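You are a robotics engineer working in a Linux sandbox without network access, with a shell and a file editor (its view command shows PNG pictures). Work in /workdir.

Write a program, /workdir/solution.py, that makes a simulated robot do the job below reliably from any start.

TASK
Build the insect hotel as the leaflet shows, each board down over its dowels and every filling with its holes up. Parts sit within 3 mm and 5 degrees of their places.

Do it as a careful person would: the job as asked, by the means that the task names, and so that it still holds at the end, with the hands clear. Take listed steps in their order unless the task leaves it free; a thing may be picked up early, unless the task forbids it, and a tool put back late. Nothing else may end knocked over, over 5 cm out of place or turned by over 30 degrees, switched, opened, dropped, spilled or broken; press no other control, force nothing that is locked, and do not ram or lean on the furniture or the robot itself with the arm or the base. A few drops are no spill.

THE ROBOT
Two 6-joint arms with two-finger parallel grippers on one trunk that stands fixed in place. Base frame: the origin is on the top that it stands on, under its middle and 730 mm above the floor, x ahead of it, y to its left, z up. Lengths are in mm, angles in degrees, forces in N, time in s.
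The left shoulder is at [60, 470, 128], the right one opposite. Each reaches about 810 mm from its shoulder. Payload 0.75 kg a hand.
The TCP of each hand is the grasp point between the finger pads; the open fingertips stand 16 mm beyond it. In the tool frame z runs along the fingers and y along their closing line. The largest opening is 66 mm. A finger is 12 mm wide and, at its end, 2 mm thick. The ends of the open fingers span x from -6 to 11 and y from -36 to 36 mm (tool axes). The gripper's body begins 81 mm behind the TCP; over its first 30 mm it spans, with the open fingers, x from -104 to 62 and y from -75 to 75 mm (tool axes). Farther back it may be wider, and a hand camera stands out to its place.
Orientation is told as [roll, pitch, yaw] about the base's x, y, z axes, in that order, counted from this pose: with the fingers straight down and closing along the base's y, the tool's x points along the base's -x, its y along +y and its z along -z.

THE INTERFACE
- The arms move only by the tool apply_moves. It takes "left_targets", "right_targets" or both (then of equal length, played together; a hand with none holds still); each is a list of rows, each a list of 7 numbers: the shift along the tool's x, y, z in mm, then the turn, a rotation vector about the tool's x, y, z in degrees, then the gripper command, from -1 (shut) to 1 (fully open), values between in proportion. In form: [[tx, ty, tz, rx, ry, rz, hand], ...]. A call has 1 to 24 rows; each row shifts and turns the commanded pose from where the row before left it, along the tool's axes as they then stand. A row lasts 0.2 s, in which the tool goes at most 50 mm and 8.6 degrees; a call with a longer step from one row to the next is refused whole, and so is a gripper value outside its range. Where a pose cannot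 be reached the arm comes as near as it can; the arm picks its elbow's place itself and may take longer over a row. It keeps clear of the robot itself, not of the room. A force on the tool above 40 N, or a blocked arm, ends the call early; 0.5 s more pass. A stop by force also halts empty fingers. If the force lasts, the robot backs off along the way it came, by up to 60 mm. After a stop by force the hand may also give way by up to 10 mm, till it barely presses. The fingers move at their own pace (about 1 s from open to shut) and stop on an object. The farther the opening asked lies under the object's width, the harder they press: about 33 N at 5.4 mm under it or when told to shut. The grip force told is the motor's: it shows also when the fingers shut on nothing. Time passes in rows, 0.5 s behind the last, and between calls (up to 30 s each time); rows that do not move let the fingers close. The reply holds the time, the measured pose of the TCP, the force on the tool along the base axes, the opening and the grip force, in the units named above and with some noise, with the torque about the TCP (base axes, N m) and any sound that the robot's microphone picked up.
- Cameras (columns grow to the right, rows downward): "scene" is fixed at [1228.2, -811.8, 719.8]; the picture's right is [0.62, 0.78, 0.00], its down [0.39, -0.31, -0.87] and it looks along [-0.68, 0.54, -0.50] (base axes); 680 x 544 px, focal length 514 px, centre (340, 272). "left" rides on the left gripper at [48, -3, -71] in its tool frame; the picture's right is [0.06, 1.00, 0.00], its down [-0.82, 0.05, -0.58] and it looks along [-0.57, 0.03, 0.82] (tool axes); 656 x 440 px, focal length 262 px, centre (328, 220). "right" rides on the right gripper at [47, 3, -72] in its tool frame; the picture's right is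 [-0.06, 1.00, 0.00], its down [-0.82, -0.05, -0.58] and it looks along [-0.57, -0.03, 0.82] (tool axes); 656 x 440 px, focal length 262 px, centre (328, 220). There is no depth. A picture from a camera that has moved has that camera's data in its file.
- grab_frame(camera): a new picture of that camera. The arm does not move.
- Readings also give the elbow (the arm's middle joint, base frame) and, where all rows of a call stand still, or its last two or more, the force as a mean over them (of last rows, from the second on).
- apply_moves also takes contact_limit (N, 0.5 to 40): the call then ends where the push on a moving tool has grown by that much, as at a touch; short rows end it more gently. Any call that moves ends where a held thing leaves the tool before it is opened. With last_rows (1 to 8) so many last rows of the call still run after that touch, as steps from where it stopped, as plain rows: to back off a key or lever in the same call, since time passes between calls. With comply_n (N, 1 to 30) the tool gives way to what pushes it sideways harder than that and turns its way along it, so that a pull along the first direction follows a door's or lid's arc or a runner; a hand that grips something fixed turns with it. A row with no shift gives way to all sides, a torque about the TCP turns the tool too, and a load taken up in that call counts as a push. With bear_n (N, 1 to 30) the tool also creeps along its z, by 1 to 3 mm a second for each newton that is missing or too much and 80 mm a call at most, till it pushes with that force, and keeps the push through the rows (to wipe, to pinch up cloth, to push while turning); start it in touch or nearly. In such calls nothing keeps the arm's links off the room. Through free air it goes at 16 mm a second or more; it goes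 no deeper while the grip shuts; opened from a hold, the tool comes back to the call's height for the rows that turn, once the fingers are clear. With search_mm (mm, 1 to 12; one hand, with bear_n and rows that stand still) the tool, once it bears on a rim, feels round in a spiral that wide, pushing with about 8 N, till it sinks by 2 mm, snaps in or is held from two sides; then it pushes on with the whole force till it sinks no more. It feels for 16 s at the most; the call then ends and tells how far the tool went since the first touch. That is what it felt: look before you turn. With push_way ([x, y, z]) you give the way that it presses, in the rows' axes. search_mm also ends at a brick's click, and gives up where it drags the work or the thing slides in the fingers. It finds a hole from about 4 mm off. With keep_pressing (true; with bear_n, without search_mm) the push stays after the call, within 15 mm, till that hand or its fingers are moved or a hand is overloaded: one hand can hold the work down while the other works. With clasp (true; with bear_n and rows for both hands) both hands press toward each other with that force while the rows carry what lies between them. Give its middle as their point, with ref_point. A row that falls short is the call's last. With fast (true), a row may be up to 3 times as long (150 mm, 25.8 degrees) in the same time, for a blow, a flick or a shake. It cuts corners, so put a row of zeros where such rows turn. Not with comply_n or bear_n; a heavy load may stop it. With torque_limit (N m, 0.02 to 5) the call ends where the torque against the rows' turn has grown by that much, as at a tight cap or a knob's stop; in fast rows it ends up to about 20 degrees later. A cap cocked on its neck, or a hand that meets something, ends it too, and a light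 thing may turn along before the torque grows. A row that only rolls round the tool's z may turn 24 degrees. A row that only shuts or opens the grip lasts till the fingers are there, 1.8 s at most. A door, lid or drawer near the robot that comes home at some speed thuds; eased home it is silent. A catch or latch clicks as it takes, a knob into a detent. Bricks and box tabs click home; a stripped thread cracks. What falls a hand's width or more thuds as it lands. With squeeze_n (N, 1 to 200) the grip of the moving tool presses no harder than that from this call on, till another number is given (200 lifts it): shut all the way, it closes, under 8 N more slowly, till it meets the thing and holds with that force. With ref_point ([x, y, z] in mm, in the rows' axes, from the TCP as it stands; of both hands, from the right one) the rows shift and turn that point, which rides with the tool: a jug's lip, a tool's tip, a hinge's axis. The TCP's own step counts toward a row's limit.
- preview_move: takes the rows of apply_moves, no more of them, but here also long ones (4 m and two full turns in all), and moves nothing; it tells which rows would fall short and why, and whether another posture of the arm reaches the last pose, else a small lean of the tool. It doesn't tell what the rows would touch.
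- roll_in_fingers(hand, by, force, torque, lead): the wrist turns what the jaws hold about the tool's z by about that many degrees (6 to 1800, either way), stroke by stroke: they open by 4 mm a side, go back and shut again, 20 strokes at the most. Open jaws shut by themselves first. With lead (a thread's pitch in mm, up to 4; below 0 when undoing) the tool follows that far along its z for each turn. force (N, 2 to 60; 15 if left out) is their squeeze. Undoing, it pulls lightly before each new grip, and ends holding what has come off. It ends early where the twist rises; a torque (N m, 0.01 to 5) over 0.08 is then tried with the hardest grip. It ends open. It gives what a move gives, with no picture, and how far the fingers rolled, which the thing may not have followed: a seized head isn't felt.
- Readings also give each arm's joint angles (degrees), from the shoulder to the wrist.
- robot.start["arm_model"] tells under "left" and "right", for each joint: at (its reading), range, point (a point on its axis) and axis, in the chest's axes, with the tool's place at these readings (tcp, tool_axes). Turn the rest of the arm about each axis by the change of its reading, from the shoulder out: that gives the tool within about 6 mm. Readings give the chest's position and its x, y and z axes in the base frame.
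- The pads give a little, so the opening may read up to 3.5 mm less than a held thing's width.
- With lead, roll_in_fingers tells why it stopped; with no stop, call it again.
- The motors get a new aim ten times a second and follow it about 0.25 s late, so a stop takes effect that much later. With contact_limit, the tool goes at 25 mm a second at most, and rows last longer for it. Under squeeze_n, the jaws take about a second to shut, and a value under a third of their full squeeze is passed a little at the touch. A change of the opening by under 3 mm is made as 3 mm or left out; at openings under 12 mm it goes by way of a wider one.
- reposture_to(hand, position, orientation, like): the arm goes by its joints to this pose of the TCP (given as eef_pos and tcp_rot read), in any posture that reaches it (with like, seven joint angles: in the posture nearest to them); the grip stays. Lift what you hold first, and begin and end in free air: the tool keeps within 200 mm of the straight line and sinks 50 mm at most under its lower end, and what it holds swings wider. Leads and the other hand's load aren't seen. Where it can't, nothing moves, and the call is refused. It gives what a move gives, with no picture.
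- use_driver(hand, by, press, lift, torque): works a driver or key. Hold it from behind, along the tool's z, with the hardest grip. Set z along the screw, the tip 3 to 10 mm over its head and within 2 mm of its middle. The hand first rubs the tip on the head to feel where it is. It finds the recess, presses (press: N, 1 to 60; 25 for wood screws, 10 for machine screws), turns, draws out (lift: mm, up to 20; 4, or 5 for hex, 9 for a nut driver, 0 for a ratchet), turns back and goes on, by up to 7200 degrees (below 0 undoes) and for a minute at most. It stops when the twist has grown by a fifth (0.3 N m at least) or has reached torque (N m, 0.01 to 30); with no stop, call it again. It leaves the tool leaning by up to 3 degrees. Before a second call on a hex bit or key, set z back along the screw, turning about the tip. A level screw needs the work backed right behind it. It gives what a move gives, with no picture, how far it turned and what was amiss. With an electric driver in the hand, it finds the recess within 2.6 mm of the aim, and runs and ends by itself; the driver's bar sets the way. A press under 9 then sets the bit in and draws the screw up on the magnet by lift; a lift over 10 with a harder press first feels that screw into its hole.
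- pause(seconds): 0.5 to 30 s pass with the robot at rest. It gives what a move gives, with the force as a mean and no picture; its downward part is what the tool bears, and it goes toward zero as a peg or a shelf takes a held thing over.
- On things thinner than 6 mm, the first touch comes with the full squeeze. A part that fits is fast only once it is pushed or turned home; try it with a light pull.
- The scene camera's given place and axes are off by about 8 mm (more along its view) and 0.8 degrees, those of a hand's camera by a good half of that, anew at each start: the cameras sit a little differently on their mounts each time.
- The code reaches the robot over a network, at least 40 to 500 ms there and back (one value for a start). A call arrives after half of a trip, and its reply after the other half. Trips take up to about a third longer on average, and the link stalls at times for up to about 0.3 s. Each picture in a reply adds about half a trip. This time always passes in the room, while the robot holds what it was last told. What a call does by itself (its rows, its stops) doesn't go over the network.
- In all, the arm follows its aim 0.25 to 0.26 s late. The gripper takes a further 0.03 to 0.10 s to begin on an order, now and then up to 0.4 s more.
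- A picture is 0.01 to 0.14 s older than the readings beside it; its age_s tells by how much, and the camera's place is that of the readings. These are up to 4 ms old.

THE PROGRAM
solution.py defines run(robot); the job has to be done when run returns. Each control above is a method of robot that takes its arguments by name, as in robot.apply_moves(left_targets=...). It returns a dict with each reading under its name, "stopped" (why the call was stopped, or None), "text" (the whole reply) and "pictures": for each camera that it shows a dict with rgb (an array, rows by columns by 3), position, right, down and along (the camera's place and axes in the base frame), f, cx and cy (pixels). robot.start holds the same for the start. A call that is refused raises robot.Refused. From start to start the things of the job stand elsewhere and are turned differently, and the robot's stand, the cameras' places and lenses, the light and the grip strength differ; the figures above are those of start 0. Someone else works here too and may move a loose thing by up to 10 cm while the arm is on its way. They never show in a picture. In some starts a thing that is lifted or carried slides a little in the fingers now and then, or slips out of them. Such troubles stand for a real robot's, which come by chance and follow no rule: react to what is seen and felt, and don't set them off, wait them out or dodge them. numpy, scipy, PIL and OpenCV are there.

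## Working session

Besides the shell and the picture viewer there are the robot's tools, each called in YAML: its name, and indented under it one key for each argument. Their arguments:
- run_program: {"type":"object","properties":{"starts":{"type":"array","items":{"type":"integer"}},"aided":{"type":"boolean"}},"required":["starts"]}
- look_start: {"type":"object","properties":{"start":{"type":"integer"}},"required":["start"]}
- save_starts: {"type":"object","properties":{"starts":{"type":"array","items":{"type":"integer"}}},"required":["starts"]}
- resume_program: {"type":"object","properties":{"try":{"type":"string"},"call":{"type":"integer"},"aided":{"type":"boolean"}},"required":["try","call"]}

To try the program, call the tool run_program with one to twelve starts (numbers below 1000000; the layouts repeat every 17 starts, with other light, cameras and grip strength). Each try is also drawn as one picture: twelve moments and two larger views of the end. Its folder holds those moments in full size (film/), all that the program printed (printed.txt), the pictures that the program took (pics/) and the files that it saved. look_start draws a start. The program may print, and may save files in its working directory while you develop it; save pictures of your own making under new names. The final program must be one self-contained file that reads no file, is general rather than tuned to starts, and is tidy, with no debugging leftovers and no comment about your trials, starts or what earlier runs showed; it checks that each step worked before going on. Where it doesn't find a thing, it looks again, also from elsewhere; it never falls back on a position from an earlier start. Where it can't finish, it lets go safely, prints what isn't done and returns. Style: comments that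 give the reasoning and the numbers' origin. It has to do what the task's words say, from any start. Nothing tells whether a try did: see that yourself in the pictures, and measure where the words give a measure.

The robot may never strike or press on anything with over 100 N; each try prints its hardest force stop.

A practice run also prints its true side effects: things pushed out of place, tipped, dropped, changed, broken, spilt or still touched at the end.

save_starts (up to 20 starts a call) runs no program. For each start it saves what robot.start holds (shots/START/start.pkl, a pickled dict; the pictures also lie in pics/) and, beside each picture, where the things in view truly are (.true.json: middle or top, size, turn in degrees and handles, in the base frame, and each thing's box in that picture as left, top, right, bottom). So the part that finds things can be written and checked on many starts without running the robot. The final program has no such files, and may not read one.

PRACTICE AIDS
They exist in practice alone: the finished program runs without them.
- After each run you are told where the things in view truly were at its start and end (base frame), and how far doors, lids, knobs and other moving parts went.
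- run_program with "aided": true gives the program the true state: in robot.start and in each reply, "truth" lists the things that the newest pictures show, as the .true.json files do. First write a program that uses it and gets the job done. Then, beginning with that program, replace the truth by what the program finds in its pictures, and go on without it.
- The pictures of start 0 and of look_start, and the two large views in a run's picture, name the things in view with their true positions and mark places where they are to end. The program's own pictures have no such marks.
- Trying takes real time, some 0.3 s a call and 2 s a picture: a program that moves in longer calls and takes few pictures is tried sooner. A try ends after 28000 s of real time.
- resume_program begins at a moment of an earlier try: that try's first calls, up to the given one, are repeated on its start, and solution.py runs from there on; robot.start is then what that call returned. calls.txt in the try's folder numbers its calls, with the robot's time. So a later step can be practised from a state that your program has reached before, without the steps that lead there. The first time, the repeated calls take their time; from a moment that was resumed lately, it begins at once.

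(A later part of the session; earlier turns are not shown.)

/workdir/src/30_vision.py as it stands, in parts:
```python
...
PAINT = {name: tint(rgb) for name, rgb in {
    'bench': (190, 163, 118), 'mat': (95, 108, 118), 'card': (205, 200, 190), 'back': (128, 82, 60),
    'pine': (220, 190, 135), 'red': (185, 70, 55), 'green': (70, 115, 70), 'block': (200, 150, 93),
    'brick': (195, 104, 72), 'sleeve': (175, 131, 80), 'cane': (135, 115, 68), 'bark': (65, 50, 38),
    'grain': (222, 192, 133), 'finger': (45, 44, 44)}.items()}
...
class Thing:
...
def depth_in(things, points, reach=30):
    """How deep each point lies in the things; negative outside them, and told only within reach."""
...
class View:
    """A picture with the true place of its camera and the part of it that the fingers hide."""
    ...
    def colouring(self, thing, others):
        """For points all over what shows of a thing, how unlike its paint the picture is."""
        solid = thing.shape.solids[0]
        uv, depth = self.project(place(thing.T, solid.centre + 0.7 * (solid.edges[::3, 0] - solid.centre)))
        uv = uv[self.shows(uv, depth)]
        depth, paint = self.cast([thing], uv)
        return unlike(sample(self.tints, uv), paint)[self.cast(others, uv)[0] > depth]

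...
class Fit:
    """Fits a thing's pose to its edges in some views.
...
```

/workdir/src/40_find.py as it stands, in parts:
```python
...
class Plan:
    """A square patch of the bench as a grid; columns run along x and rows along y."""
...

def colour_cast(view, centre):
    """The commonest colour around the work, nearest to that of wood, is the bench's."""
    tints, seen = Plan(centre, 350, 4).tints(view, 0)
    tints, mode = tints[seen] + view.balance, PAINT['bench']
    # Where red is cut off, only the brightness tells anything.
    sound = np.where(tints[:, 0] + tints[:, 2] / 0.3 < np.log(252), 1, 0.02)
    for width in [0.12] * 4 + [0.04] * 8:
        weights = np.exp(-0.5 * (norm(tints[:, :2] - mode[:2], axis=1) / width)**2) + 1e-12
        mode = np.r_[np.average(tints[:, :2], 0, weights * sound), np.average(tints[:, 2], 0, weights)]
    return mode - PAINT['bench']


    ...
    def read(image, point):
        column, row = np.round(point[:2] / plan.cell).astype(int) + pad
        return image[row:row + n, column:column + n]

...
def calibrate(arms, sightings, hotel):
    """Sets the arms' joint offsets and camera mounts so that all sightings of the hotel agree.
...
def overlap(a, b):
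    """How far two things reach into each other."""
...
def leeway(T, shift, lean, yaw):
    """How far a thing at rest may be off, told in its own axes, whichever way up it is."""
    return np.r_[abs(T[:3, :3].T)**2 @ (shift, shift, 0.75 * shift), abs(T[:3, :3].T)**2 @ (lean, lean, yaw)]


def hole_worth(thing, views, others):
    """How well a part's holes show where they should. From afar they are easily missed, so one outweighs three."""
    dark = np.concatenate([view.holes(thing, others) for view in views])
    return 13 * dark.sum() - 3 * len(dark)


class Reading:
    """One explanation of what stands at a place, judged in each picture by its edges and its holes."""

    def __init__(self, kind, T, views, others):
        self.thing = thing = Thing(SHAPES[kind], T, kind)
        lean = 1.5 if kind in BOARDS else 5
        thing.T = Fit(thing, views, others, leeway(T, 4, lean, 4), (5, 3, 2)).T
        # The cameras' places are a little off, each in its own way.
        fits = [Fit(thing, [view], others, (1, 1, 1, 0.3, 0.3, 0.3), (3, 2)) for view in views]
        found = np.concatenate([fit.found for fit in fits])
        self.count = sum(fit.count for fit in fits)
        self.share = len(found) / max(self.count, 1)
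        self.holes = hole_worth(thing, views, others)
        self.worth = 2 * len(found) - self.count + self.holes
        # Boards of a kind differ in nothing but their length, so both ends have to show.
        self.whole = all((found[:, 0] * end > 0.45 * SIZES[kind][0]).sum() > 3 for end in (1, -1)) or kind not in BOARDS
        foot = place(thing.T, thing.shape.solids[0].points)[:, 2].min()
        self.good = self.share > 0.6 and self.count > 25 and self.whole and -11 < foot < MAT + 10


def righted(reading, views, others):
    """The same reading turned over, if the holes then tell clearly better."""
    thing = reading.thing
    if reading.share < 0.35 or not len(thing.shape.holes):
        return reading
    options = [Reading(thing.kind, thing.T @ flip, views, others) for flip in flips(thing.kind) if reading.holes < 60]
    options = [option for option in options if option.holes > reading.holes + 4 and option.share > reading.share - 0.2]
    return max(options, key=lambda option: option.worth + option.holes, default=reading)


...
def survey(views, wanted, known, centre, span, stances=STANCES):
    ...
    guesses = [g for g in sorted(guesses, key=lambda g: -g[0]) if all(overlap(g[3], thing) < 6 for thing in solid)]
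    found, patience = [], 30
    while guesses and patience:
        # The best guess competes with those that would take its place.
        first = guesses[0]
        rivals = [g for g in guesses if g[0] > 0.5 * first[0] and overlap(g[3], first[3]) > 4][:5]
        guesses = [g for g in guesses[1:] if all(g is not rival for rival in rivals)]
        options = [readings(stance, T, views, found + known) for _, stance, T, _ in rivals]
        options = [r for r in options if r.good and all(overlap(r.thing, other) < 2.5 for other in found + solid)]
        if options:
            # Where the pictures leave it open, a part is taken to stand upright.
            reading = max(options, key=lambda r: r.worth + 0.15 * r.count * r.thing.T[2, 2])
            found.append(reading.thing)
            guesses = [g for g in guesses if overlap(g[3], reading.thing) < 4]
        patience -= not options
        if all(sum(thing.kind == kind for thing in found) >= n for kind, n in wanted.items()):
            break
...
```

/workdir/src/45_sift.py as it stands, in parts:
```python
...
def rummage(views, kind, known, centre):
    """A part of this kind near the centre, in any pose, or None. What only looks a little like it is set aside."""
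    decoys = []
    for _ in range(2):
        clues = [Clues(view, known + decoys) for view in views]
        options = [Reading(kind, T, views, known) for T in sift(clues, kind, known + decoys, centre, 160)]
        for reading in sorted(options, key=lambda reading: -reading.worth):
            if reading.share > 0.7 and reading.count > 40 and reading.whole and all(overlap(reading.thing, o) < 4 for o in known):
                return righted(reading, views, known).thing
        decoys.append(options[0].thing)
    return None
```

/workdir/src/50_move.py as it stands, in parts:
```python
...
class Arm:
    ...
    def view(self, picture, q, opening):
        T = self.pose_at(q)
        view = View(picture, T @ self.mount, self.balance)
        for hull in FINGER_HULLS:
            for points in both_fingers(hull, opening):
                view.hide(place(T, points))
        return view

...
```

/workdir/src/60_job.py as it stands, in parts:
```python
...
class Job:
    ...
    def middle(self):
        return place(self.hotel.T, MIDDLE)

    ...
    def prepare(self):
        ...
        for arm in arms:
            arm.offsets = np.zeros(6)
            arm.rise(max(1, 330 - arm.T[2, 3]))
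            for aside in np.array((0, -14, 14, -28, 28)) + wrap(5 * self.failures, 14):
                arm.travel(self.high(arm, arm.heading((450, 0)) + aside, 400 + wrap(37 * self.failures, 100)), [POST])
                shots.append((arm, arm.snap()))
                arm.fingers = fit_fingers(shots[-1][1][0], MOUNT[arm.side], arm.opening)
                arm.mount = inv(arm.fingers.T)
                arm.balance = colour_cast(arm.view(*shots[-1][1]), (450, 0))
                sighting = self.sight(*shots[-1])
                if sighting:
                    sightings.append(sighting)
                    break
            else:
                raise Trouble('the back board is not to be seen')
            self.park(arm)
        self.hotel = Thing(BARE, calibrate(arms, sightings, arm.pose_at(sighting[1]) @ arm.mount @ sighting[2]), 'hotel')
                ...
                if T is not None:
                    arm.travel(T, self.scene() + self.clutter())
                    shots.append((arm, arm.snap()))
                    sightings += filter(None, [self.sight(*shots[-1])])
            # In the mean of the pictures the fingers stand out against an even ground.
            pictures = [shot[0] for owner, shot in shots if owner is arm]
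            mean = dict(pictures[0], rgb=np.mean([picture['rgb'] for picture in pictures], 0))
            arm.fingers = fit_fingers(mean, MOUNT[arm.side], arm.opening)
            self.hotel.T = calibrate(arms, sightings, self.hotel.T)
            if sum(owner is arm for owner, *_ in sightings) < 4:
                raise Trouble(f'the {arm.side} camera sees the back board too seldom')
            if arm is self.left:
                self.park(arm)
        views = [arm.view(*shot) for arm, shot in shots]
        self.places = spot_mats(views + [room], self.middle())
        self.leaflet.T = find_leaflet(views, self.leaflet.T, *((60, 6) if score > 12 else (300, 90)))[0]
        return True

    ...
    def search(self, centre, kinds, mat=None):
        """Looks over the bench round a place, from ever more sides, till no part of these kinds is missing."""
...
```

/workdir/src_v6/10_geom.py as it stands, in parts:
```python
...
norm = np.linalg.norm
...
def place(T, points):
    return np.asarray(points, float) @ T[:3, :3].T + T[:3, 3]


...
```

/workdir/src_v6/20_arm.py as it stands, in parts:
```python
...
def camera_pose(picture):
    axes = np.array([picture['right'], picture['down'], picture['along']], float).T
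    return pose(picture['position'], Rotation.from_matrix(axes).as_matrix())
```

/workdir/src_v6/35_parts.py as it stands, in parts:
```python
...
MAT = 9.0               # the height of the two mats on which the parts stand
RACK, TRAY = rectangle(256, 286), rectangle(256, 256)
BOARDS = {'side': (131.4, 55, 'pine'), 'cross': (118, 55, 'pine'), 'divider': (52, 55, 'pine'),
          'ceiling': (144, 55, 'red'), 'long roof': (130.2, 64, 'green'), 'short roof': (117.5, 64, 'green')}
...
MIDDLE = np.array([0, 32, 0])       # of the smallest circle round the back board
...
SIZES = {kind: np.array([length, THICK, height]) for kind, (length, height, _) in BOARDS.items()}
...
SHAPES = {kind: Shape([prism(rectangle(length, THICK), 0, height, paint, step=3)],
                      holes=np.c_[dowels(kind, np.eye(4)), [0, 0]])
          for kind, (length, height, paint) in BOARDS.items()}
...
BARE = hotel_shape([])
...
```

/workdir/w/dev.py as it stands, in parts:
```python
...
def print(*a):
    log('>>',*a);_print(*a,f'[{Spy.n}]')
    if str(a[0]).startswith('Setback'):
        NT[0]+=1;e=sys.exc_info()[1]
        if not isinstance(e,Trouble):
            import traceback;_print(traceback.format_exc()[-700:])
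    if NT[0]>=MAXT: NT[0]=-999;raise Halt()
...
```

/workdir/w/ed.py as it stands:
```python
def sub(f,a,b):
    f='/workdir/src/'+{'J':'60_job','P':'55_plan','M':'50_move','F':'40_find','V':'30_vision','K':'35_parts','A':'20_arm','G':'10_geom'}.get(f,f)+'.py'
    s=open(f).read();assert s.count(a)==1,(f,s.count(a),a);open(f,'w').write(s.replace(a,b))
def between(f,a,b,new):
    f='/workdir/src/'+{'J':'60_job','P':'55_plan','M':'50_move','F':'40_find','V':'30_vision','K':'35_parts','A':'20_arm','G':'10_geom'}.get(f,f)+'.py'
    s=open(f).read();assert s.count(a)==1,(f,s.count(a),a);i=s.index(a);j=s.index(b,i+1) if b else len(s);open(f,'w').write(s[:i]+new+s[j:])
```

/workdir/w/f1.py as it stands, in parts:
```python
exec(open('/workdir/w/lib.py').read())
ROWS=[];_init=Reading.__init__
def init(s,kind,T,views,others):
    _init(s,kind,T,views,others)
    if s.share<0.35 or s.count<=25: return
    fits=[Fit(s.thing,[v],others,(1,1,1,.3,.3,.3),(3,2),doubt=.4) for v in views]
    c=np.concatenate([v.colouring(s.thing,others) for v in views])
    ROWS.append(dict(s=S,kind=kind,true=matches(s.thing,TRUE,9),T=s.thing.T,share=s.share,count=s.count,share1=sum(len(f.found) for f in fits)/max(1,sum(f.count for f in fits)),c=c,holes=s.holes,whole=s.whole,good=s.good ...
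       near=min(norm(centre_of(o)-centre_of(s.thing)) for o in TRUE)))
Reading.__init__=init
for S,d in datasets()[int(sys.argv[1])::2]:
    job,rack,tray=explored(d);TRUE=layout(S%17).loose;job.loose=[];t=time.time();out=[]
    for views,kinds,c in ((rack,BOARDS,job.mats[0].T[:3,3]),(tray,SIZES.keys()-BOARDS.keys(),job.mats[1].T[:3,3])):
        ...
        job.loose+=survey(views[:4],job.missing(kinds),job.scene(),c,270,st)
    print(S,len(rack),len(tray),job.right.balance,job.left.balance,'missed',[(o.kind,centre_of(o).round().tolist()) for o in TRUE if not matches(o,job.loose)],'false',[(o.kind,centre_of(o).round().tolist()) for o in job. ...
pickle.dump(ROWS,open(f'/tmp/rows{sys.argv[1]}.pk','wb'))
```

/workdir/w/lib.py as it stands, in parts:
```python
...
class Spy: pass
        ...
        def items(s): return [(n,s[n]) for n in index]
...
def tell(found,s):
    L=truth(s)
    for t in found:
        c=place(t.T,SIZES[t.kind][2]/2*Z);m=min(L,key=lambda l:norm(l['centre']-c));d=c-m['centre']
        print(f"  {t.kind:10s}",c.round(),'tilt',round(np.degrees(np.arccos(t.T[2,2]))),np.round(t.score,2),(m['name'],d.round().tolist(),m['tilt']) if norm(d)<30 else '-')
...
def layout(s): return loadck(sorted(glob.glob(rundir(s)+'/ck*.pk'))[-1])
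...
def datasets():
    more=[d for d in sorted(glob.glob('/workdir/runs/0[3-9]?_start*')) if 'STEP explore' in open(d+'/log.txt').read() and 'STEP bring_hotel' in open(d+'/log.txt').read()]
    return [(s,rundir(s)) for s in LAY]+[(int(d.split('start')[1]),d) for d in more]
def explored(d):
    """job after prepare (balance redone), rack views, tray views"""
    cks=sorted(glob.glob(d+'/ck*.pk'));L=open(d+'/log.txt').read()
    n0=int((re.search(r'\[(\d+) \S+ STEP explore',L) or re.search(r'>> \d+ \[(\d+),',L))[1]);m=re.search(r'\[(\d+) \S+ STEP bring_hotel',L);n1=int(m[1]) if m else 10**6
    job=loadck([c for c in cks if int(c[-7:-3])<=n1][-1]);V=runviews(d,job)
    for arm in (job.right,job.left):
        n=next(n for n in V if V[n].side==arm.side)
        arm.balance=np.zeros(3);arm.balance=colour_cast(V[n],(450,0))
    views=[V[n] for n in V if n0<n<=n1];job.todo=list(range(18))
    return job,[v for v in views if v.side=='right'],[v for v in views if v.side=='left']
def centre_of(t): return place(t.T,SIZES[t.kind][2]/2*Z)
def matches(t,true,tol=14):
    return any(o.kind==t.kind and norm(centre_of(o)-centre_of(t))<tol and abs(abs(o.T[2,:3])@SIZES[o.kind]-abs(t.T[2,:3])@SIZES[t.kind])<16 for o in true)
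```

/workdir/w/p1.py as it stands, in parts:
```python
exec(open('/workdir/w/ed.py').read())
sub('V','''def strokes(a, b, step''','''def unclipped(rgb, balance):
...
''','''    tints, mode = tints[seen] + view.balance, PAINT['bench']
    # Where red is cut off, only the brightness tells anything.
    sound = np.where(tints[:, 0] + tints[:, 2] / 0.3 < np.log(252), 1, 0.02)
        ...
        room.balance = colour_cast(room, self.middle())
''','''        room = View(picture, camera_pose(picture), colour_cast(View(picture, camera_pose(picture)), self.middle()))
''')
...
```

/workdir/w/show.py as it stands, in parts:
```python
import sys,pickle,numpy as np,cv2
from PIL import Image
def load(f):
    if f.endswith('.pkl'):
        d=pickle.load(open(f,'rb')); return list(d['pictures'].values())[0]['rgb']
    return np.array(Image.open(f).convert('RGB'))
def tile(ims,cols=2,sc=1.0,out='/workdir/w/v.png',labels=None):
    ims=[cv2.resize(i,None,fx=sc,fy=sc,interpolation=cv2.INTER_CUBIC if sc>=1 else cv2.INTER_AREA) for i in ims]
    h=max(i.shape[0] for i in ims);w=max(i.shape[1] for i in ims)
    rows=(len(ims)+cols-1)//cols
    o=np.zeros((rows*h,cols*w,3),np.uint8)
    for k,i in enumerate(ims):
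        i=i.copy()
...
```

```bash
cd /workdir; export OMP_NUM_THREADS=1 OPENBLAS_NUM_THREADS=1; cat > w/a1.py <<'E'
import pickle,numpy as np
G=pickle.load(open('/tmp/G.pk','rb'))
print([x for x in G[16][0] if x[0]=='reeds'])
T={s:L+[tuple(u[:3]) for u in U if not (s==3 and u[1][0]<300) and not (s==16 and u[1][0]>600)] for s,(L,U) in G.items()}
pickle.dump(T,open('/workdir/w/ground.pk','wb'));print({s:len(t) for s,t in T.items()})
E
python3 w/a1.py
python3 - <<'E'
exec(open('/workdir/w/ed.py').read())
sub('F','''def colour_cast(view, centre):
    """The commonest colour around the work, nearest to that of wood, is the bench's."""
    tints, seen = Plan(centre, 350, 4).tints(view, 0)
    tints, mode = tints[seen] + view.balance, PAINT['bench']
''','''def colour_cast(views, centre):
    """The commonest colour around the work, nearest to that of wood, is the bench's."""
    laid = [Plan(centre, 350, 4).tints(view, 0) for view in views]
    tints, mode = np.concatenate([tints[seen] + view.balance for view, (tints, seen) in zip(views, laid)]), PAINT['bench']
''')
sub('J','''colour_cast(arm.view(*shots[-1][1]), (450, 0))''','''colour_cast([arm.view(*shots[-1][1])], (450, 0))''')
sub('J','''colour_cast(View(picture, camera_pose(picture)), self.middle())''','''colour_cast([View(picture, camera_pose(picture))], self.middle())''')
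sub('J','''            self.hotel.T = calibrate(arms, sightings, self.hotel.T)
''','''            self.hotel.T = calibrate(arms, sightings, self.hotel.T)
            arm.balance = colour_cast([arm.view(*shot) for owner, shot in shots if owner is arm], self.middle())
''')
s=open('/workdir/w/lib.py').read()
a=s.index("        n=next(n for n in V");b=s.index("    views=[V[n] for n in V if n0")
s=s[:a]+"        arm.old=arm.balance;arm.balance=colour_cast([V[n] for n in V if n<=n0 and V[n].side==arm.side],job.middle())\n"+s[b:]
a=s.index("def matches(")
s=s[:a]+'''GROUND=pickle.load(open('/workdir/w/ground.pk','rb'))
def tilt_of(t): return np.degrees(np.arccos(np.clip(t.T[2,2],-1,1)))
def same(t,g,tol=14): return g[0]==t.kind and norm((g[1]-centre_of(t))*[1,1,.6])<tol and abs(np.sin(np.radians(g[2]))-np.sin(np.radians(tilt_of(t))))<.4
def matches(t,true,tol=14): return any(same(t,g,tol) for g in true)
'''
open('/workdir/w/lib.py','w').write(s)
s=open('/workdir/w/f1.py').read()
s=s.replace("TRUE=layout(S%17).loose","TRUE=GROUND[S%17]").replace("norm(centre_of(o)-centre_of(s.thing))","norm(o[1]-centre_of(s.thing))").replace("matches(s.thing,TRUE,9)","matches(s.thing,TRUE,12)")
s=s.replace("[(o.kind,centre_of(o).round().tolist()) for o in TRUE if not matches(o,job.loose)]","[(o[0],o[1].round().tolist()) for o in TRUE if not any(same(t,o) for t in job.loose)]").replace("job.right.balance,job.left.balance","abs(job.right.balance-job.right.old).max().round(2),abs(job.left.balance-job.left.old).max().round(2)")
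open('/workdir/w/f1.py','w').write(s)
E
(python3 w/f1.py 0 > /tmp/a.txt 2>&1 & python3 w/f1.py 1 > /tmp/b.txt 2>&1; wait); cat /tmp/a.txt /tmp/b.txt | grep -v "missed \[\] false \[\]"; cat /tmp/a.txt /tmp/b.txt | wc -l
```

```text
[('reeds', array([608., 225.,  34.]), 0), ('reeds', array([686., 148.,  13.]), 90)]
{0: 18, 1: 18, 2: 18, 3: 18, 4: 18, 6: 18, 7: 18, 8: 18, 9: 18, 10: 18, 11: 18, 12: 18, 13: 18, 14: 18, 15: 18, 16: 18}
0 8 6 0.01 0.02 missed [('reeds', [295.0, 333.0, 24.0])] false [] 27
13 5 6 0.02 0.01 missed [('side', [47.0, -155.0, 37.0]), ('reeds', [450.0, 292.0, 24.0])] false [] 23
15 4 5 0.02 0.02 missed [('reeds', [368.0, 196.0, 17.0])] false [('reeds', [271.0, 77.0, 27.0])] 23
17 4 6 0.02 0.01 missed [('reeds', [295.0, 333.0, 24.0])] false [] 21
20 4 4 0.02 0.01 missed [('reeds', [353.0, 353.0, 13.0])] false [('reeds', [287.0, 119.0, 18.0])] 18
27 4 6 0.02 0.02 missed [('log', [555.0, 286.0, 33.0])] false [] 23
46 4 10 0.03 0.02 missed [('reeds', [400.0, 388.0, 13.0])] false [] 23
49 6 4 0.03 0.01 missed [('side', [408.0, -329.0, 37.0])] false [('cross', [403.0, -328.0, 37.0])] 21
3 4 5 0.02 0.01 missed [('reeds', [353.0, 353.0, 13.0])] false [('reeds', [275.0, 109.0, 27.0])] 22
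6 4 8 0.01 0.01 missed [('reeds', [408.0, 360.0, 13.0])] false [] 25
8 4 4 0.0 0.19 missed [('block', [575.0, 59.0, 34.0]), ('block', [652.0, 284.0, 34.0]), ('reeds', [476.0, 97.0, 13.0]), ('reeds', [583.0, 361.0, 33.0]), ('reeds', [427.0, 216.0, 32.0])] false [] 19
12 4 5 0.01 0.02 missed [('reeds', [400.0, 388.0, 13.0])] false [('brick', [331.0, 185.0, 24.0])] 26
18 4 10 0.01 0.02 missed [('reeds', [392.0, 385.0, 13.0])] false [] 21
23 4 6 0.01 0.02 missed [('reeds', [408.0, 360.0, 13.0]), ('reeds', [330.0, 283.0, 23.0])] false [] 19
34 8 6 0.26 0.01 missed [('side', [407.0, -306.0, 37.0]), ('ceiling', [532.0, -309.0, 37.0]), ('reeds', [295.0, 333.0, 24.0])] false [('cross', [412.0, -298.0, 41.0])] 23
37 4 6 0.03 0.04 missed [('reeds', [353.0, 353.0, 13.0])] false [] 22
40 4 10 0.04 0.03 missed [('reeds', [330.0, 283.0, 23.0])] false [] 20
48 4 4 0.01 0.01 missed [('reeds', [351.0, 373.0, 24.0])] false [('reeds', [334.0, 180.0, 16.0])] 18
35
```

```bash
cd /workdir; export OMP_NUM_THREADS=1 OPENBLAS_NUM_THREADS=1; python3 - <<'E'
exec(open('/workdir/w/ed.py').read())
between('F','def colour_cast(','    # Where red is cut off','''def colour_cast(views, hotel=None):
    """The commonest colour right round the back board, or else in front of the robot, is the bench's."""
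    plan = Plan((450, 0), 350, 4) if hotel is None else Plan(place(hotel.T, MIDDLE), 180, 2)
    points = np.pad(plan.xy, ((0, 0), (0, 0), (0, 1))).reshape(-1, 3)
    bare = True if hotel is None else abs(depth_in([hotel], points + Z, 80) + 45).reshape(plan.xy.shape[:2]) < 25
    laid = [plan.tints(view, 0) for view in views]
    tints = np.concatenate([tints[seen & bare] + view.balance for view, (tints, seen) in zip(views, laid)])
    mode = PAINT['bench']
''')
sub('J','''colour_cast([arm.view(*shots[-1][1])], (450, 0))''','''colour_cast([arm.view(*shots[-1][1])])''')
sub('J','''colour_cast([View(picture, camera_pose(picture))], self.middle())''','''colour_cast([View(picture, camera_pose(picture))], self.hotel)''')
sub('J','''if owner is arm], self.middle())''','''if owner is arm], self.hotel)''')
s=open('/workdir/w/lib.py').read().replace("V[n].side==arm.side],job.middle())","V[n].side==arm.side],Thing(BARE,job.hotel.T))");open('/workdir/w/lib.py','w').write(s)
E
cat > w/a1.py <<'E'
exec(open('/workdir/w/lib.py').read())
D=[]
for S,d in datasets():
    job=explored(d)[0]
    for a in (job.right,job.left):
        D.append(a.balance-a.old)
        if abs(D[-1][:2]).max()>.02: print(S,a.side,a.old,a.balance)
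print(np.median(D,0),np.std(D,0))
E
python3 w/a1.py
cat > w/a4.py <<'E'
import pickle,numpy as np
np.set_printoptions(suppress=True,precision=2,linewidth=170)
R=[r for k in (0,1) for r in pickle.load(open(f'/tmp/rows{k}.pk','rb')) if r['s'] not in (8,34)]
for r in R: r['col']=(r['c']<2).mean() if len(r['c']) else 0;r['med']=np.median(r['c']) if len(r['c']) else 9
for name,f in (('pine',lambda r:r['kind'] in('side','cross','divider')),('painted',lambda r:'roof' in r['kind'] or r['kind']=='ceiling'),('block',lambda r:r['kind']=='block'),('brick',lambda r:r['kind']=='brick'),('log',lambda r:r['kind']=='log'),('reeds up',lambda r:r['kind']=='reeds' and abs(r['T'][2,2])>.7),('reeds lying',lambda r:r['kind']=='reeds' and abs(r['T'][2,2])<.7)):
    for lab,g in (('true',lambda r:r['true']),('far',lambda r:r['near']>40)):
        Q=[r for r in R if f(r) and g(r)]
        if Q: print(f'{name:12s}{lab:5s}',len(Q),*(f"{k} {np.percentile([r[k] for r in Q],[0,10,50] if lab=='true' else [50,90,100])}" for k in('share','share1','col','med')))
for r in R:
    if r['near']>40 and r['share1']>.62 or r['true'] and r['kind']=='reeds' and r['share']<.62 and r['share1']>.6: print(r['s'],r['kind'],r['true'],r['T'][:3,3].round(),round(r['T'][2,2],1),r['count'],*(round(r[k],2) for k in('share','share1','col','med')))
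E
python3 w/a4.py
```

```text
1 left [ 0.07  0.01 -0.01] [ 0.06 -0.02  0.03]
18 left [ 0.05 -0.03 -0.04] [ 0.04 -0.06  0.  ]
27 left [ 0.05  0.02 -0.09] [ 0.04 -0.   -0.05]
34 right [-0.02  0.06  0.09] [0.03 0.05 0.1 ]
35 left [ 0.03  0.02 -0.07] [ 0.02 -0.01 -0.01]
[-0.01 -0.01  0.03] [0.01 0.01 0.02]
pine        true  400 share [0.5  0.79 0.9 ] share1 [0.53 0.81 0.94] col [0.23 0.29 0.71] med [0.73 1.13 1.51]
pine        far   280 share [0.65 0.77 0.84] share1 [0.68 0.78 0.87] col [0.68 0.93 1.  ] med [1.46 2.51 2.72]
painted     true  236 share [0.53 0.73 0.9 ] share1 [0.53 0.74 0.91] col [0.64 0.75 0.84] med [0.78 0.98 1.12]
block       true  365 share [0.35 0.49 0.87] share1 [0.39 0.55 0.93] col [0.84 0.92 0.96] med [0.59 0.72 0.91]
block       far   7 share [0.43 0.5  0.51] share1 [0.49 0.56 0.56] col [0.63 0.64 0.65] med [1.52 1.53 1.54]
brick       true  361 share [0.36 0.62 0.84] share1 [0.37 0.66 0.92] col [0.67 0.93 0.98] med [0.18 0.34 0.5 ]
brick       far   21 share [0.49 0.67 0.71] share1 [0.53 0.74 0.8 ] col [0.15 0.19 0.28] med [3.45 3.51 3.53]
log         true  117 share [0.37 0.53 0.75] share1 [0.35 0.55 0.75] col [0.9  0.94 0.97] med [0.17 0.23 0.41]
reeds up    true  186 share [0.36 0.45 0.8 ] share1 [0.34 0.55 0.88] col [0.64 0.88 0.95] med [0.21 0.34 0.46]
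reeds up    far   28 share [0.48 0.6  0.71] share1 [0.56 0.63 0.74] col [0.59 0.88 0.96] med [1.68 3.7  4.59]
reeds lying true  42 share [0.37 0.45 0.69] share1 [0.49 0.6  0.86] col [0.99 1.   1.  ] med [0.24 0.31 0.4 ]
reeds lying far   26 share [0.45 0.61 0.7 ] share1 [0.5  0.64 0.72] col [0.94 1.   1.  ] med [1.32 2.   9.  ]
0 divider False [ 413. -346.   64.] -1.0 115 0.67 0.68 1.0 0.97
0 divider False [ 415. -267.   10.] 1.0 212 0.77 0.77 0.99 1.39
0 divider False [ 415. -266.   65.] -1.0 212 0.77 0.77 0.99 1.4
2 divider False [ 162. -278.    9.] 1.0 213 0.83 0.79 0.9 0.92
2 divider False [ 162. -278.   64.] -1.0 215 0.82 0.79 0.9 0.96
2 divider False [ 142. -294.   38.] 0.0 232 0.84 0.79 0.9 0.97
2 divider False [ 184. -259.   38.] -0.0 232 0.84 0.79 0.88 0.93
4 divider False [ 210. -237.   14.] 1.0 281 0.74 0.74 0.9 1.16
4 divider False [ 210. -237.   70.] -1.0 281 0.74 0.74 0.91 1.16
4 divider False [ 189. -257.   44.] -0.0 271 0.73 0.73 0.89 1.16
4 divider False [ 229. -219.   43.] 0.0 270 0.73 0.74 0.89 1.12
4 divider False [  98. -114.   12.] 1.0 235 0.67 0.7 0.41 2.1
4 divider False [  99. -115.   67.] -1.0 235 0.67 0.71 0.41 2.1
4 divider False [  77. -135.   41.] 0.0 237 0.68 0.72 0.41 2.08
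4 divider False [118. -97.  41.] -0.0 237 0.68 0.73 0.38 2.08
7 divider False [ 153. -299.   12.] 1.0 201 0.79 0.76 0.89 0.76
7 divider False [ 153. -299.   67.] -1.0 200 0.79 0.76 0.89 0.78
7 divider False [ 135. -318.   40.] 0.0 197 0.78 0.78 0.88 0.82
7 divider False [ 173. -278.   41.] -0.0 197 0.78 0.78 0.88 0.81
9 divider False [ 455. -317.   11.] 1.0 201 0.82 0.82 0.89 1.44
9 divider False [ 455. -317.   66.] -1.0 201 0.82 0.83 0.9 1.46
11 divider False [ 110. -106.   11.] 1.0 247 0.6 0.66 0.3 2.66
11 divider False [ 110. -106.   66.] -1.0 247 0.6 0.68 0.3 2.66
13 divider False [ 191. -244.   10.] 1.0 257 0.7 0.72 0.92 1.22
13 reeds True [450. 292.  -1.] 1.0 149 0.58 0.82 0.93 0.66
13 reeds True [450. 294.  -4.] 1.0 146 0.6 0.74 0.96 0.71
13 reeds True [447. 278.  -1.] 1.0 148 0.54 0.61 0.9 0.69
15 divider False [ 406. -373.   12.] 1.0 163 0.73 0.73 1.0 0.94
15 divider False [ 406. -374.   70.] -1.0 163 0.72 0.72 1.0 0.93
15 divider False [ 407. -399.   42.] 0.0 163 0.73 0.73 1.0 0.94
15 divider False [ 404. -344.   44.] -0.0 163 0.73 0.74 1.0 0.95
15 divider False [ 658. -356.    6.] 1.0 251 0.66 0.68 0.43 2.08
15 divider False [ 659. -357.   61.] -1.0 251 0.66 0.68 0.42 2.09
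15 divider False [ 660. -382.   34.] 0.0 259 0.66 0.67 0.43 2.06
15 divider False [ 657. -328.   35.] -0.0 259 0.66 0.68 0.41 2.08
15 reeds True [596. 438.   0.] 1.0 155 0.54 0.65 0.77 0.78
15 reeds True [602. 443.  -0.] 1.0 156 0.6 0.66 0.88 0.89
15 reeds False [271.  72.   2.] 1.0 31 0.71 0.65 0.76 1.01
17 divider False [ 582. -270.    9.] 1.0 277 0.81 0.81 0.27 2.37
17 divider False [ 582. -271.   64.] -1.0 277 0.82 0.82 0.27 2.38
17 divider False [ 580. -350.    5.] 1.0 177 0.64 0.66 0.31 2.52
17 divider False [ 582. -351.   57.] -1.0 165 0.61 0.64 0.3 2.57
17 divider False [ 580. -377.   29.] -0.0 173 0.66 0.64 0.27 2.56
17 divider False [ 412. -266.   15.] 1.0 185 0.65 0.75 0.63 1.32
17 divider False [ 411. -266.   70.] -1.0 185 0.65 0.76 0.63 1.26
17 reeds True [405. 421.   6.] 1.0 110 0.45 0.64 0.81 0.54
20 divider False [ 568. -387.    9.] 1.0 276 0.75 0.72 0.28 2.5
20 divider False [ 567. -387.   63.] -1.0 244 0.74 0.71 0.26 2.51
20 divider False [ 396. -462.    6.] 1.0 120 0.72 0.78 0.86 1.24
20 divider False [ 396. -461.   61.] -1.0 120 0.71 0.78 0.84 1.2
20 divider False [ 395. -488.   35.] -0.0 146 0.73 0.76 0.85 1.24
20 divider False [ 397. -433.   35.] 0.0 146 0.73 0.76 0.85 1.22
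20 reeds False [284.  94.  18.] 0.0 77 0.66 0.67 0.77 1.08
24 divider False [  31. -183.    7.] 1.0 236 0.6 0.63 0.79 1.57
24 divider False [  29. -183.   62.] -1.0 233 0.6 0.63 0.77 1.57
24 divider False [  12. -202.   36.] 0.0 299 0.62 0.66 0.79 1.53
24 divider False [  50. -162.   37.] -0.0 299 0.63 0.66 0.8 1.55
24 divider False [ 151. -300.    8.] 1.0 182 0.74 0.75 0.76 1.58
24 divider False [ 151. -300.   63.] -1.0 179 0.74 0.74 0.76 1.61
24 divider False [ 133. -319.   37.] 0.0 199 0.77 0.78 0.74 1.6
24 divider False [ 171. -279.   37.] -0.0 199 0.77 0.78 0.75 1.62
24 reeds True [403. 153.  -1.] 1.0 140 0.59 0.61 0.92 0.5
27 divider False [ 456. -418.    8.] 1.0 121 0.64 0.74 0.86 1.25
27 divider False [ 456. -418.   63.] -1.0 121 0.64 0.74 0.84 1.26
27 divider False [ 457. -444.   36.] 0.0 146 0.68 0.75 0.86 1.3
27 divider False [ 454. -389.   37.] -0.0 146 0.68 0.75 0.86 1.29
27 reeds True [384. 195.  -2.] 1.0 117 0.59 0.61 0.87 0.81
27 reeds False [372.  36.   3.] 0.9 43 0.6 0.74 0.59 1.82
35 divider False [ 576. -379.    7.] 1.0 183 0.7 0.71 0.28 2.39
35 divider False [ 574. -379.   62.] -1.0 183 0.7 0.72 0.29 2.38
35 divider False [ 573. -408.   35.] -0.0 249 0.67 0.68 0.31 2.37
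35 divider False [ 576. -353.   35.] 0.0 243 0.68 0.69 0.32 2.35
35 divider False [ 406. -376.   10.] 1.0 182 0.74 0.75 0.68 1.45
35 divider False [ 406. -376.   65.] -1.0 182 0.74 0.75 0.68 1.46
35 divider False [ 405. -404.   38.] 0.0 183 0.75 0.77 0.69 1.43
35 divider False [ 406. -350.   38.] -0.0 183 0.75 0.77 0.7 1.43
35 reeds True [331. 264.  11.] 0.0 126 0.5 0.62 1.0 0.43
35 reeds True [390. 368.  13.] -0.0 97 0.38 0.66 1.0 0.37
38 divider False [ 212. -238.    9.] 1.0 207 0.69 0.69 0.58 1.76
38 divider False [ 211. -238.   64.] -1.0 207 0.69 0.69 0.58 1.76
38 divider False [ 190. -258.   38.] 0.0 208 0.71 0.71 0.53 1.74
38 divider False [ 231. -221.   38.] -0.0 208 0.71 0.71 0.54 1.79
38 divider False [  98. -115.    9.] 1.0 234 0.71 0.72 0.51 1.97
38 divider False [  99. -115.   64.] -1.0 234 0.72 0.72 0.51 1.98
38 divider False [  77. -135.   39.] -0.0 238 0.72 0.74 0.49 2.08
38 divider False [117. -97.  38.] 0.0 238 0.73 0.74 0.51 1.94
41 divider False [ 134. -320.   37.] 0.0 199 0.77 0.69 0.6 1.78
41 divider False [ 171. -280.   37.] -0.0 199 0.77 0.69 0.58 1.81
41 reeds True [405. 157.  -2.] 1.0 141 0.59 0.64 0.98 0.46
41 reeds True [403. 152.   1.] 1.0 143 0.53 0.6 0.97 0.48
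43 divider False [ 460. -397.    9.] 1.0 213 0.7 0.75 0.78 1.44
43 divider False [ 460. -399.   64.] -1.0 213 0.71 0.75 0.77 1.41
43 divider False [ 462. -424.   37.] 0.0 228 0.76 0.79 0.77 1.37
43 divider False [ 458. -369.   39.] -0.0 228 0.76 0.79 0.77 1.35
46 divider False [ 610. -313.    7.] 1.0 235 0.68 0.66 0.3 2.17
46 divider False [ 611. -312.   62.] -1.0 234 0.68 0.65 0.31 2.18
46 side False [ 624. -181.   11.] 1.0 608 0.47 0.63 0.75 1.47
46 divider False [ 441. -316.   13.] 1.0 182 0.63 0.7 0.69 1.39
46 divider False [ 440. -315.   68.] -1.0 182 0.61 0.7 0.71 1.4
46 reeds True [385. 388.  13.] -0.1 90 0.37 0.62 1.0 0.26
49 divider False [ 489. -364.    7.] 1.0 225 0.63 0.65 0.82 1.17
49 divider False [ 489. -364.   62.] -1.0 225 0.63 0.65 0.83 1.16
49 divider False [ 405. -374.    9.] 1.0 121 0.71 0.76 0.74 1.12
49 divider False [ 405. -374.   64.] -1.0 121 0.71 0.76 0.74 1.12
49 divider False [ 406. -399.   38.] 0.0 145 0.73 0.77 0.74 1.14
49 divider False [ 403. -344.   39.] -0.0 145 0.74 0.77 0.76 1.17
49 divider False [ 658. -356.    6.] 1.0 178 0.72 0.74 0.45 2.03
49 divider False [ 658. -356.   61.] -1.0 193 0.68 0.7 0.47 2.02
49 divider False [ 660. -383.   35.] -0.0 198 0.68 0.68 0.48 2.01
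49 divider False [ 658. -328.   34.] 0.0 198 0.67 0.68 0.45 2.04
1 divider False [ 573. -410.   40.] -0.0 390 0.62 0.63 0.24 2.48
1 divider False [ 407. -378.   11.] 1.0 218 0.8 0.87 0.92 1.4
1 divider False [ 407. -377.   66.] -1.0 218 0.79 0.87 0.91 1.38
1 divider False [ 406. -406.   40.] -0.0 214 0.79 0.86 0.9 1.36
1 divider False [ 407. -351.   39.] 0.0 214 0.8 0.87 0.92 1.35
1 reeds True [394. 360.  14.] 0.0 103 0.54 0.77 1.0 0.45
3 divider False [ 567. -387.   11.] 1.0 388 0.63 0.63 0.23 2.69
3 divider False [ 565. -387.   66.] -1.0 388 0.63 0.64 0.25 2.7
3 divider False [ 397. -463.    7.] 1.0 146 0.68 0.66 0.99 0.84
3 divider False [ 396. -461.   61.] -1.0 144 0.68 0.66 1.0 0.85
3 divider False [ 395. -487.   35.] -0.0 177 0.66 0.66 0.97 0.86
3 divider False [ 397. -432.   35.] 0.0 176 0.66 0.66 0.98 0.86
3 divider False [ 398. -382.   10.] 1.0 255 0.83 0.81 0.97 1.32
3 divider False [ 399. -381.   65.] -1.0 253 0.82 0.81 0.96 1.32
3 reeds False [281. 110.   3.] 1.0 31 0.65 0.74 0.28 3.46
6 divider False [ 451. -311.   10.] 1.0 268 0.79 0.78 0.92 1.41
6 divider False [ 451. -311.   65.] -1.0 268 0.79 0.78 0.92 1.42
6 divider False [ 451. -340.   39.] -0.0 260 0.83 0.84 0.92 1.4
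6 divider False [ 452. -285.   39.] 0.0 260 0.83 0.84 0.92 1.39
6 side False [ 530. -180.   11.] 1.0 583 0.54 0.62 0.68 1.36
6 side False [ 529. -181.   66.] -1.0 583 0.53 0.62 0.66 1.36
6 reeds True [441. 363.  12.] -0.0 85 0.52 0.67 1.0 0.3
10 reeds True [473. 324.   8.] 1.0 170 0.62 0.63 0.89 0.53
10 reeds True [476. 316.   6.] 1.0 130 0.53 0.61 0.76 0.64
10 reeds False [504. -17.  15.] -0.2 115 0.64 0.65 0.91 1.62
10 reeds False [481.  19.   8.] 0.0 120 0.57 0.62 0.93 1.53
10 reeds True [506. 371.   5.] 1.0 103 0.6 0.63 0.85 0.49
12 divider False [ 441. -315.    9.] 1.0 235 0.73 0.7 0.95 1.33
12 divider False [ 442. -316.   64.] -1.0 235 0.73 0.7 0.95 1.33
12 reeds True [435. 385.  15.] 0.0 71 0.55 0.72 1.0 0.54
12 brick False [326. 180.  -1.] 1.0 52 0.62 0.74 0.14 3.4
12 brick False [328. 193.   0.] 0.9 58 0.71 0.66 0.16 3.34
12 brick False [326. 175.  -0.] 1.0 54 0.67 0.8 0.17 3.31
12 brick False [334. 177.  47.] -0.9 58 0.66 0.66 0.22 3.47
12 brick False [309. 178.  23.] 0.0 60 0.67 0.67 0.16 3.46
12 brick False [355. 194.  22.] -0.0 59 0.71 0.66 0.19 3.46
12 brick False [329. 196.   3.] 0.9 65 0.52 0.68 0.17 3.51
12 brick False [335. 181.  52.] -1.0 57 0.56 0.74 0.17 3.52
12 brick False [309. 178.  28.] -0.1 55 0.58 0.7 0.17 3.5
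12 brick False [356. 191.  24.] 0.1 58 0.57 0.72 0.17 3.53
14 divider False [ 407. -355.   10.] 1.0 151 0.69 0.69 1.0 0.76
14 divider False [ 408. -354.   65.] -1.0 150 0.69 0.69 1.0 0.76
14 divider False [ 409. -380.   39.] -0.0 144 0.72 0.73 1.0 0.74
14 divider False [ 405. -325.   40.] -0.0 152 0.71 0.72 1.0 0.74
16 divider False [ 571. -346.    9.] 1.0 387 0.7 0.71 0.26 2.52
16 divider False [ 570. -346.   64.] -1.0 387 0.7 0.71 0.26 2.54
16 divider False [ 568. -375.   37.] -0.0 391 0.71 0.71 0.26 2.51
16 divider False [ 572. -320.   37.] 0.0 391 0.71 0.71 0.27 2.51
16 divider False [ 398. -416.    7.] 1.0 157 0.68 0.65 1.0 0.91
16 divider False [ 398. -415.   62.] -1.0 155 0.68 0.66 1.0 0.91
16 side False [ 487. -209.    9.] 1.0 502 0.59 0.66 0.93 0.59
16 side False [ 487. -209.   64.] -1.0 496 0.59 0.66 0.93 0.67
18 divider False [ 576. -380.    7.] 1.0 202 0.7 0.71 0.29 2.28
18 divider False [ 575. -381.   63.] -1.0 200 0.72 0.7 0.28 2.28
18 divider False [ 574. -409.   35.] 0.0 254 0.69 0.67 0.29 2.26
18 divider False [ 575. -354.   36.] -0.0 252 0.69 0.65 0.31 2.25
18 divider False [ 406. -376.   10.] 1.0 169 0.6 0.66 0.65 1.61
18 divider False [ 406. -375.   66.] -1.0 168 0.6 0.66 0.64 1.58
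18 divider False [ 405. -404.   39.] 0.0 175 0.62 0.69 0.64 1.55
18 divider False [ 406. -349.   39.] -0.0 175 0.62 0.67 0.64 1.54
18 reeds True [332. 265.  11.] -0.0 120 0.47 0.62 1.0 0.37
18 reeds True [343. 199.  -2.] 1.0 117 0.45 0.61 0.94 0.65
23 divider False [ 619. -314.    9.] 1.0 290 0.64 0.63 0.22 2.51
23 divider False [ 619. -314.   64.] -1.0 290 0.63 0.63 0.24 2.44
23 divider False [ 618. -343.   38.] -0.0 293 0.66 0.66 0.21 2.49
23 divider False [ 619. -288.   38.] 0.0 293 0.65 0.66 0.22 2.5
23 divider False [ 451. -311.    9.] 1.0 173 0.71 0.71 0.61 1.51
23 divider False [ 450. -311.   64.] -1.0 173 0.71 0.71 0.62 1.49
23 divider False [ 450. -340.   38.] 0.0 174 0.72 0.73 0.63 1.46
23 divider False [ 450. -285.   38.] -0.0 174 0.72 0.73 0.62 1.44
23 side False [ 530. -181.    7.] 1.0 263 0.53 0.63 0.72 1.2
23 reeds True [434. 362.  13.] -0.0 108 0.56 0.83 1.0 0.37
25 divider False [ 211. -249.    8.] 1.0 174 0.68 0.65 0.78 1.45
25 divider False [ 211. -248.   63.] -1.0 174 0.68 0.65 0.76 1.43
25 divider False [ 190. -268.   36.] 0.0 218 0.63 0.64 0.74 1.49
25 divider False [ 230. -230.   37.] -0.0 218 0.65 0.65 0.76 1.45
25 divider False [  93. -128.    8.] 1.0 239 0.65 0.67 0.51 1.99
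25 divider False [  93. -128.   63.] -1.0 239 0.65 0.67 0.48 2.07
37 divider False [ 566. -467.    8.] 1.0 156 0.63 0.62 0.53 1.93
37 divider False [ 566. -468.   63.] -1.0 156 0.62 0.62 0.51 1.98
37 divider False [ 396. -462.    6.] 1.0 173 0.63 0.74 0.86 1.07
37 divider False [ 397. -461.   61.] -1.0 171 0.63 0.74 0.86 1.08
37 divider False [ 395. -487.   34.] -0.0 191 0.65 0.73 0.85 1.15
37 divider False [ 398. -433.   33.] 0.0 189 0.63 0.73 0.87 1.12
40 divider False [ 620. -314.   10.] 1.0 310 0.71 0.71 0.26 2.56
40 divider False [ 619. -314.   65.] -1.0 310 0.72 0.7 0.27 2.54
40 divider False [ 619. -343.   39.] 0.0 305 0.72 0.72 0.26 2.58
40 divider False [ 620. -288.   39.] -0.0 305 0.72 0.72 0.27 2.58
40 divider False [ 451. -311.    9.] 1.0 156 0.65 0.69 0.67 1.48
40 divider False [ 452. -311.   64.] -1.0 150 0.65 0.66 0.66 1.48
40 divider False [ 451. -340.   37.] 0.0 172 0.7 0.7 0.67 1.48
40 divider False [ 451. -285.   38.] -0.0 172 0.7 0.7 0.69 1.46
40 side False [ 531. -181.   63.] -1.0 295 0.55 0.62 0.77 1.19
40 reeds True [441. 362.  12.] 0.0 115 0.51 0.66 1.0 0.32
40 reeds True [391. 261.  12.] -0.0 115 0.56 0.64 1.0 0.38
42 divider False [ 211. -249.    9.] 1.0 227 0.76 0.76 0.62 1.6
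42 divider False [ 211. -249.   64.] -1.0 227 0.77 0.76 0.62 1.62
42 divider False [ 190. -269.   37.] 0.0 227 0.79 0.77 0.62 1.64
42 divider False [ 230. -230.   37.] -0.0 227 0.79 0.77 0.65 1.63
42 divider False [  95. -128.    8.] 1.0 221 0.73 0.73 0.7 1.39
42 divider False [  95. -127.   63.] -1.0 221 0.73 0.74 0.7 1.39
42 divider False [  74. -148.   37.] -0.0 262 0.76 0.79 0.67 1.45
42 divider False [ 113. -109.   37.] 0.0 262 0.76 0.78 0.7 1.51
44 divider False [ 624. -409.   10.] 1.0 194 0.65 0.65 0.23 2.45
44 divider False [ 623. -410.   65.] -1.0 194 0.65 0.65 0.25 2.43
44 divider False [ 625. -435.   38.] 0.0 196 0.62 0.63 0.24 2.41
44 divider False [ 622. -381.   40.] -0.0 196 0.62 0.63 0.24 2.43
44 divider False [ 455. -419.    7.] 1.0 120 0.68 0.78 0.86 1.17
44 divider False [ 456. -418.   61.] -1.0 119 0.66 0.76 0.88 1.24
44 divider False [ 456. -444.   35.] -0.0 129 0.67 0.74 0.88 1.23
44 divider False [ 454. -389.   34.] 0.0 131 0.67 0.74 0.87 1.2
44 reeds True [389. 196.  -1.] 1.0 117 0.58 0.72 0.9 0.88
44 reeds True [506. 376.   9.] 1.0 163 0.55 0.62 0.9 0.37
44 reeds True [472. 320.   9.] 1.0 117 0.58 0.65 0.91 0.44
48 divider False [ 575. -344.    7.] 1.0 187 0.7 0.7 0.29 2.21
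48 divider False [ 575. -345.   62.] -1.0 186 0.69 0.7 0.35 2.18
48 divider False [ 577. -370.   35.] 0.0 241 0.69 0.7 0.33 2.21
48 divider False [ 572. -315.   37.] -0.0 241 0.69 0.7 0.32 2.19
48 divider False [ 407. -356.    8.] 1.0 130 0.62 0.73 0.93 1.23
48 divider False [ 407. -356.   63.] -1.0 132 0.63 0.73 0.95 1.25
48 divider False [ 408. -382.   37.] 0.0 146 0.65 0.77 0.88 1.24
48 divider False [ 404. -327.   38.] -0.0 146 0.65 0.77 0.9 1.21
48 divider False [ 659. -332.    7.] 1.0 163 0.66 0.74 0.75 1.88
48 divider False [ 659. -331.   62.] -1.0 174 0.65 0.73 0.72 1.87
48 divider False [ 660. -357.   37.] -0.0 176 0.7 0.74 0.67 1.88
48 divider False [ 657. -303.   36.] 0.0 171 0.72 0.74 0.62 1.94
48 reeds False [329. 155.  16.] 0.0 76 0.7 0.72 0.7 0.98
```

```bash
cd /workdir; export OMP_NUM_THREADS=1 OPENBLAS_NUM_THREADS=1; python3 - <<'E'
exec(open('/workdir/w/ed.py').read())
between('F','class Reading:','def righted(','''class Reading:
    """One explanation of what stands at a place, judged in each picture by its edges, its holes and its colour."""

    def __init__(self, kind, T, views, others):
        self.thing = thing = Thing(SHAPES[kind], T, kind)
        lean, doubt = (1.5, 0) if kind in BOARDS else (5, 0.4)
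        thing.T = Fit(thing, views, others, leeway(T, 4, lean, 4), (5, 3, 2), doubt=doubt).T
        # The cameras' places are a little off, each in its own way.
        fits = [Fit(thing, [view], others, (1, 1, 1, 0.3, 0.3, 0.3), (3, 2), doubt=doubt) for view in views]
        found = np.concatenate([fit.found for fit in fits])
        self.count = sum(fit.count for fit in fits)
        self.share = len(found) / max(self.count, 1)
        # A filling's colour is within one unit of its paint; a board takes on too much of its neighbours' to tell.
        if kind not in BOARDS:
            mismatch = np.median(np.concatenate([view.colouring(thing, others) for view in views] + [[2]]))
            self.share -= 0.25 * max(mismatch - 0.6, 0)
        self.holes = hole_worth(thing, views, others)
        self.worth = (2 * self.share - 1) * self.count + self.holes
        # Boards of a colour differ in nothing but their length, so both ends have to show.
        whole = all((found[:, 0] * end > 0.45 * SIZES[kind][0]).sum() > 3 for end in (1, -1)) or kind not in BOARDS
        self.foot = place(thing.T, thing.shape.solids[0].points)[:, 2].min()
        self.good = self.share > 0.62 and self.count > 40 and whole and self.foot > -11


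''')
sub('F','''options = [r for r in options if r.good and all(overlap(r.thing, other) < 2.5 for other in found + solid)]''','''options = [r for r in options if r.good and r.foot < MAT + 10 and all(overlap(r.thing, o) < 2.5 for o in found + solid)]''')
sub('45_sift','''if reading.share > 0.7 and reading.count > 40 and reading.whole and all(''','''if reading.good and reading.share > 0.7 and all(''')
E
cat > w/f2.py <<'E'
exec(open('/workdir/w/lib.py').read())
class Out(Exception): pass
sel=[int(a) for a in sys.argv[2:]]
for S,d in [x for x in datasets() if not sel or x[0] in sel][int(sys.argv[1])::2]:
    job,rack,tray=explored(d);TRUE=GROUND[S%17];job.loose=[];t=time.time();used=[];cs=[m.T[:3,3] for m in job.mats];job.mats=[];job.use=lambda a:0;job.places=cs
    for views,kinds,c,arm,mat in ((rack,BOARDS,cs[0],job.right,RACK),(tray,SIZES.keys()-BOARDS.keys(),cs[1],job.left,TRAY)):
        left=list(views);calls=[0]
        def vantage(*a):
            calls[0]+=1
            if not left and calls[0]%2: raise Out()
            return 1 if left else None
        for a in (job.left,job.right): a.vantage=vantage;a.travel=lambda *a:0;a.look=lambda:left.pop(0)
        try: job.search(c,kinds,mat)
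        except Out: pass
        used.append(f'{len(views)-len(left)}/{len(views)}')
    err=[min(norm((g[1]-centre_of(t))[:2]) for g in TRUE if same(t,g)) for t in job.loose if matches(t,TRUE)]
    print(S,*used,'missed',[(o[0],o[1].round().tolist()) for o in TRUE if not any(same(t,o) for t in job.loose)],'false',[(o.kind,centre_of(o).round().tolist(),round(tilt_of(o))) for o in job.loose if not matches(o,TRUE)],'inverted',[o.kind for o in job.loose if o.T[2,2]<-.5],round(max(err)),round(time.time()-t),flush=True)
E
cat > w/f2.sh <<'E'
export OMP_NUM_THREADS=1 OPENBLAS_NUM_THREADS=1; cd /workdir
(python3 w/f2.py 0 "$@" > /tmp/a.txt 2>&1 & python3 w/f2.py 1 "$@" > /tmp/b.txt 2>&1; wait); cat /tmp/a.txt /tmp/b.txt | grep -v "missed \[\] false \[\] inverted \[\]"; cat /tmp/a.txt /tmp/b.txt | grep "missed \[\] false \[\] inverted \[\]" | awk '{printf "%s:%s,%s(%s) ",$1,$2,$3,$10}'
E
bash w/f2.sh
```

```text
7 4/4 4/4 missed [('side', [65.0, -156.0, 37.0])] false [] inverted [] 8 15
20 4/4 4/4 missed [('reeds', [353.0, 353.0, 13.0])] false [] inverted [] 9 20
34 8/8 6/6 missed [('ceiling', [532.0, -309.0, 37.0])] false [] inverted [] 9 95
37 4/4 6/6 missed [('reeds', [686.0, 246.0, 13.0])] false [('reeds', [672.0, 244.0, 12.0], 84)] inverted [] 8 36
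48 4/4 4/4 missed [] false [] inverted ['brick'] 13 18
0:4/8,6/6(8) 2:4/4,4/4(10) 4:4/5,4/4(7) 9:4/8,4/4(6) 11:4/4,4/4(6) 13:4/5,4/6(10) 15:4/4,4/5(10) 17:4/4,6/6(7) 24:4/4,4/4(10) 27:4/4,6/6(8) 35:4/4,4/4(10) 38:4/4,4/4(7) 41:4/4,4/4(9) 43:4/4,4/4(5) 46:4/4,4/10(9) 49:6/6,4/4(10) 1:4/4,4/4(9) 3:4/4,5/5(9) 6:4/4,4/8(9) 8:4/4,4/4(8) 10:4/8,4/4(9) 12:4/4,4/5(10) 14:4/4,4/4(13) 16:5/5,4/4(8) 18:4/4,4/10(10) 23:4/4,6/6(8) 25:4/4,4/4(7) 40:4/4,6/10(9) 42:4/4,4/4(7) 44:4/4,4/4(7) 
```

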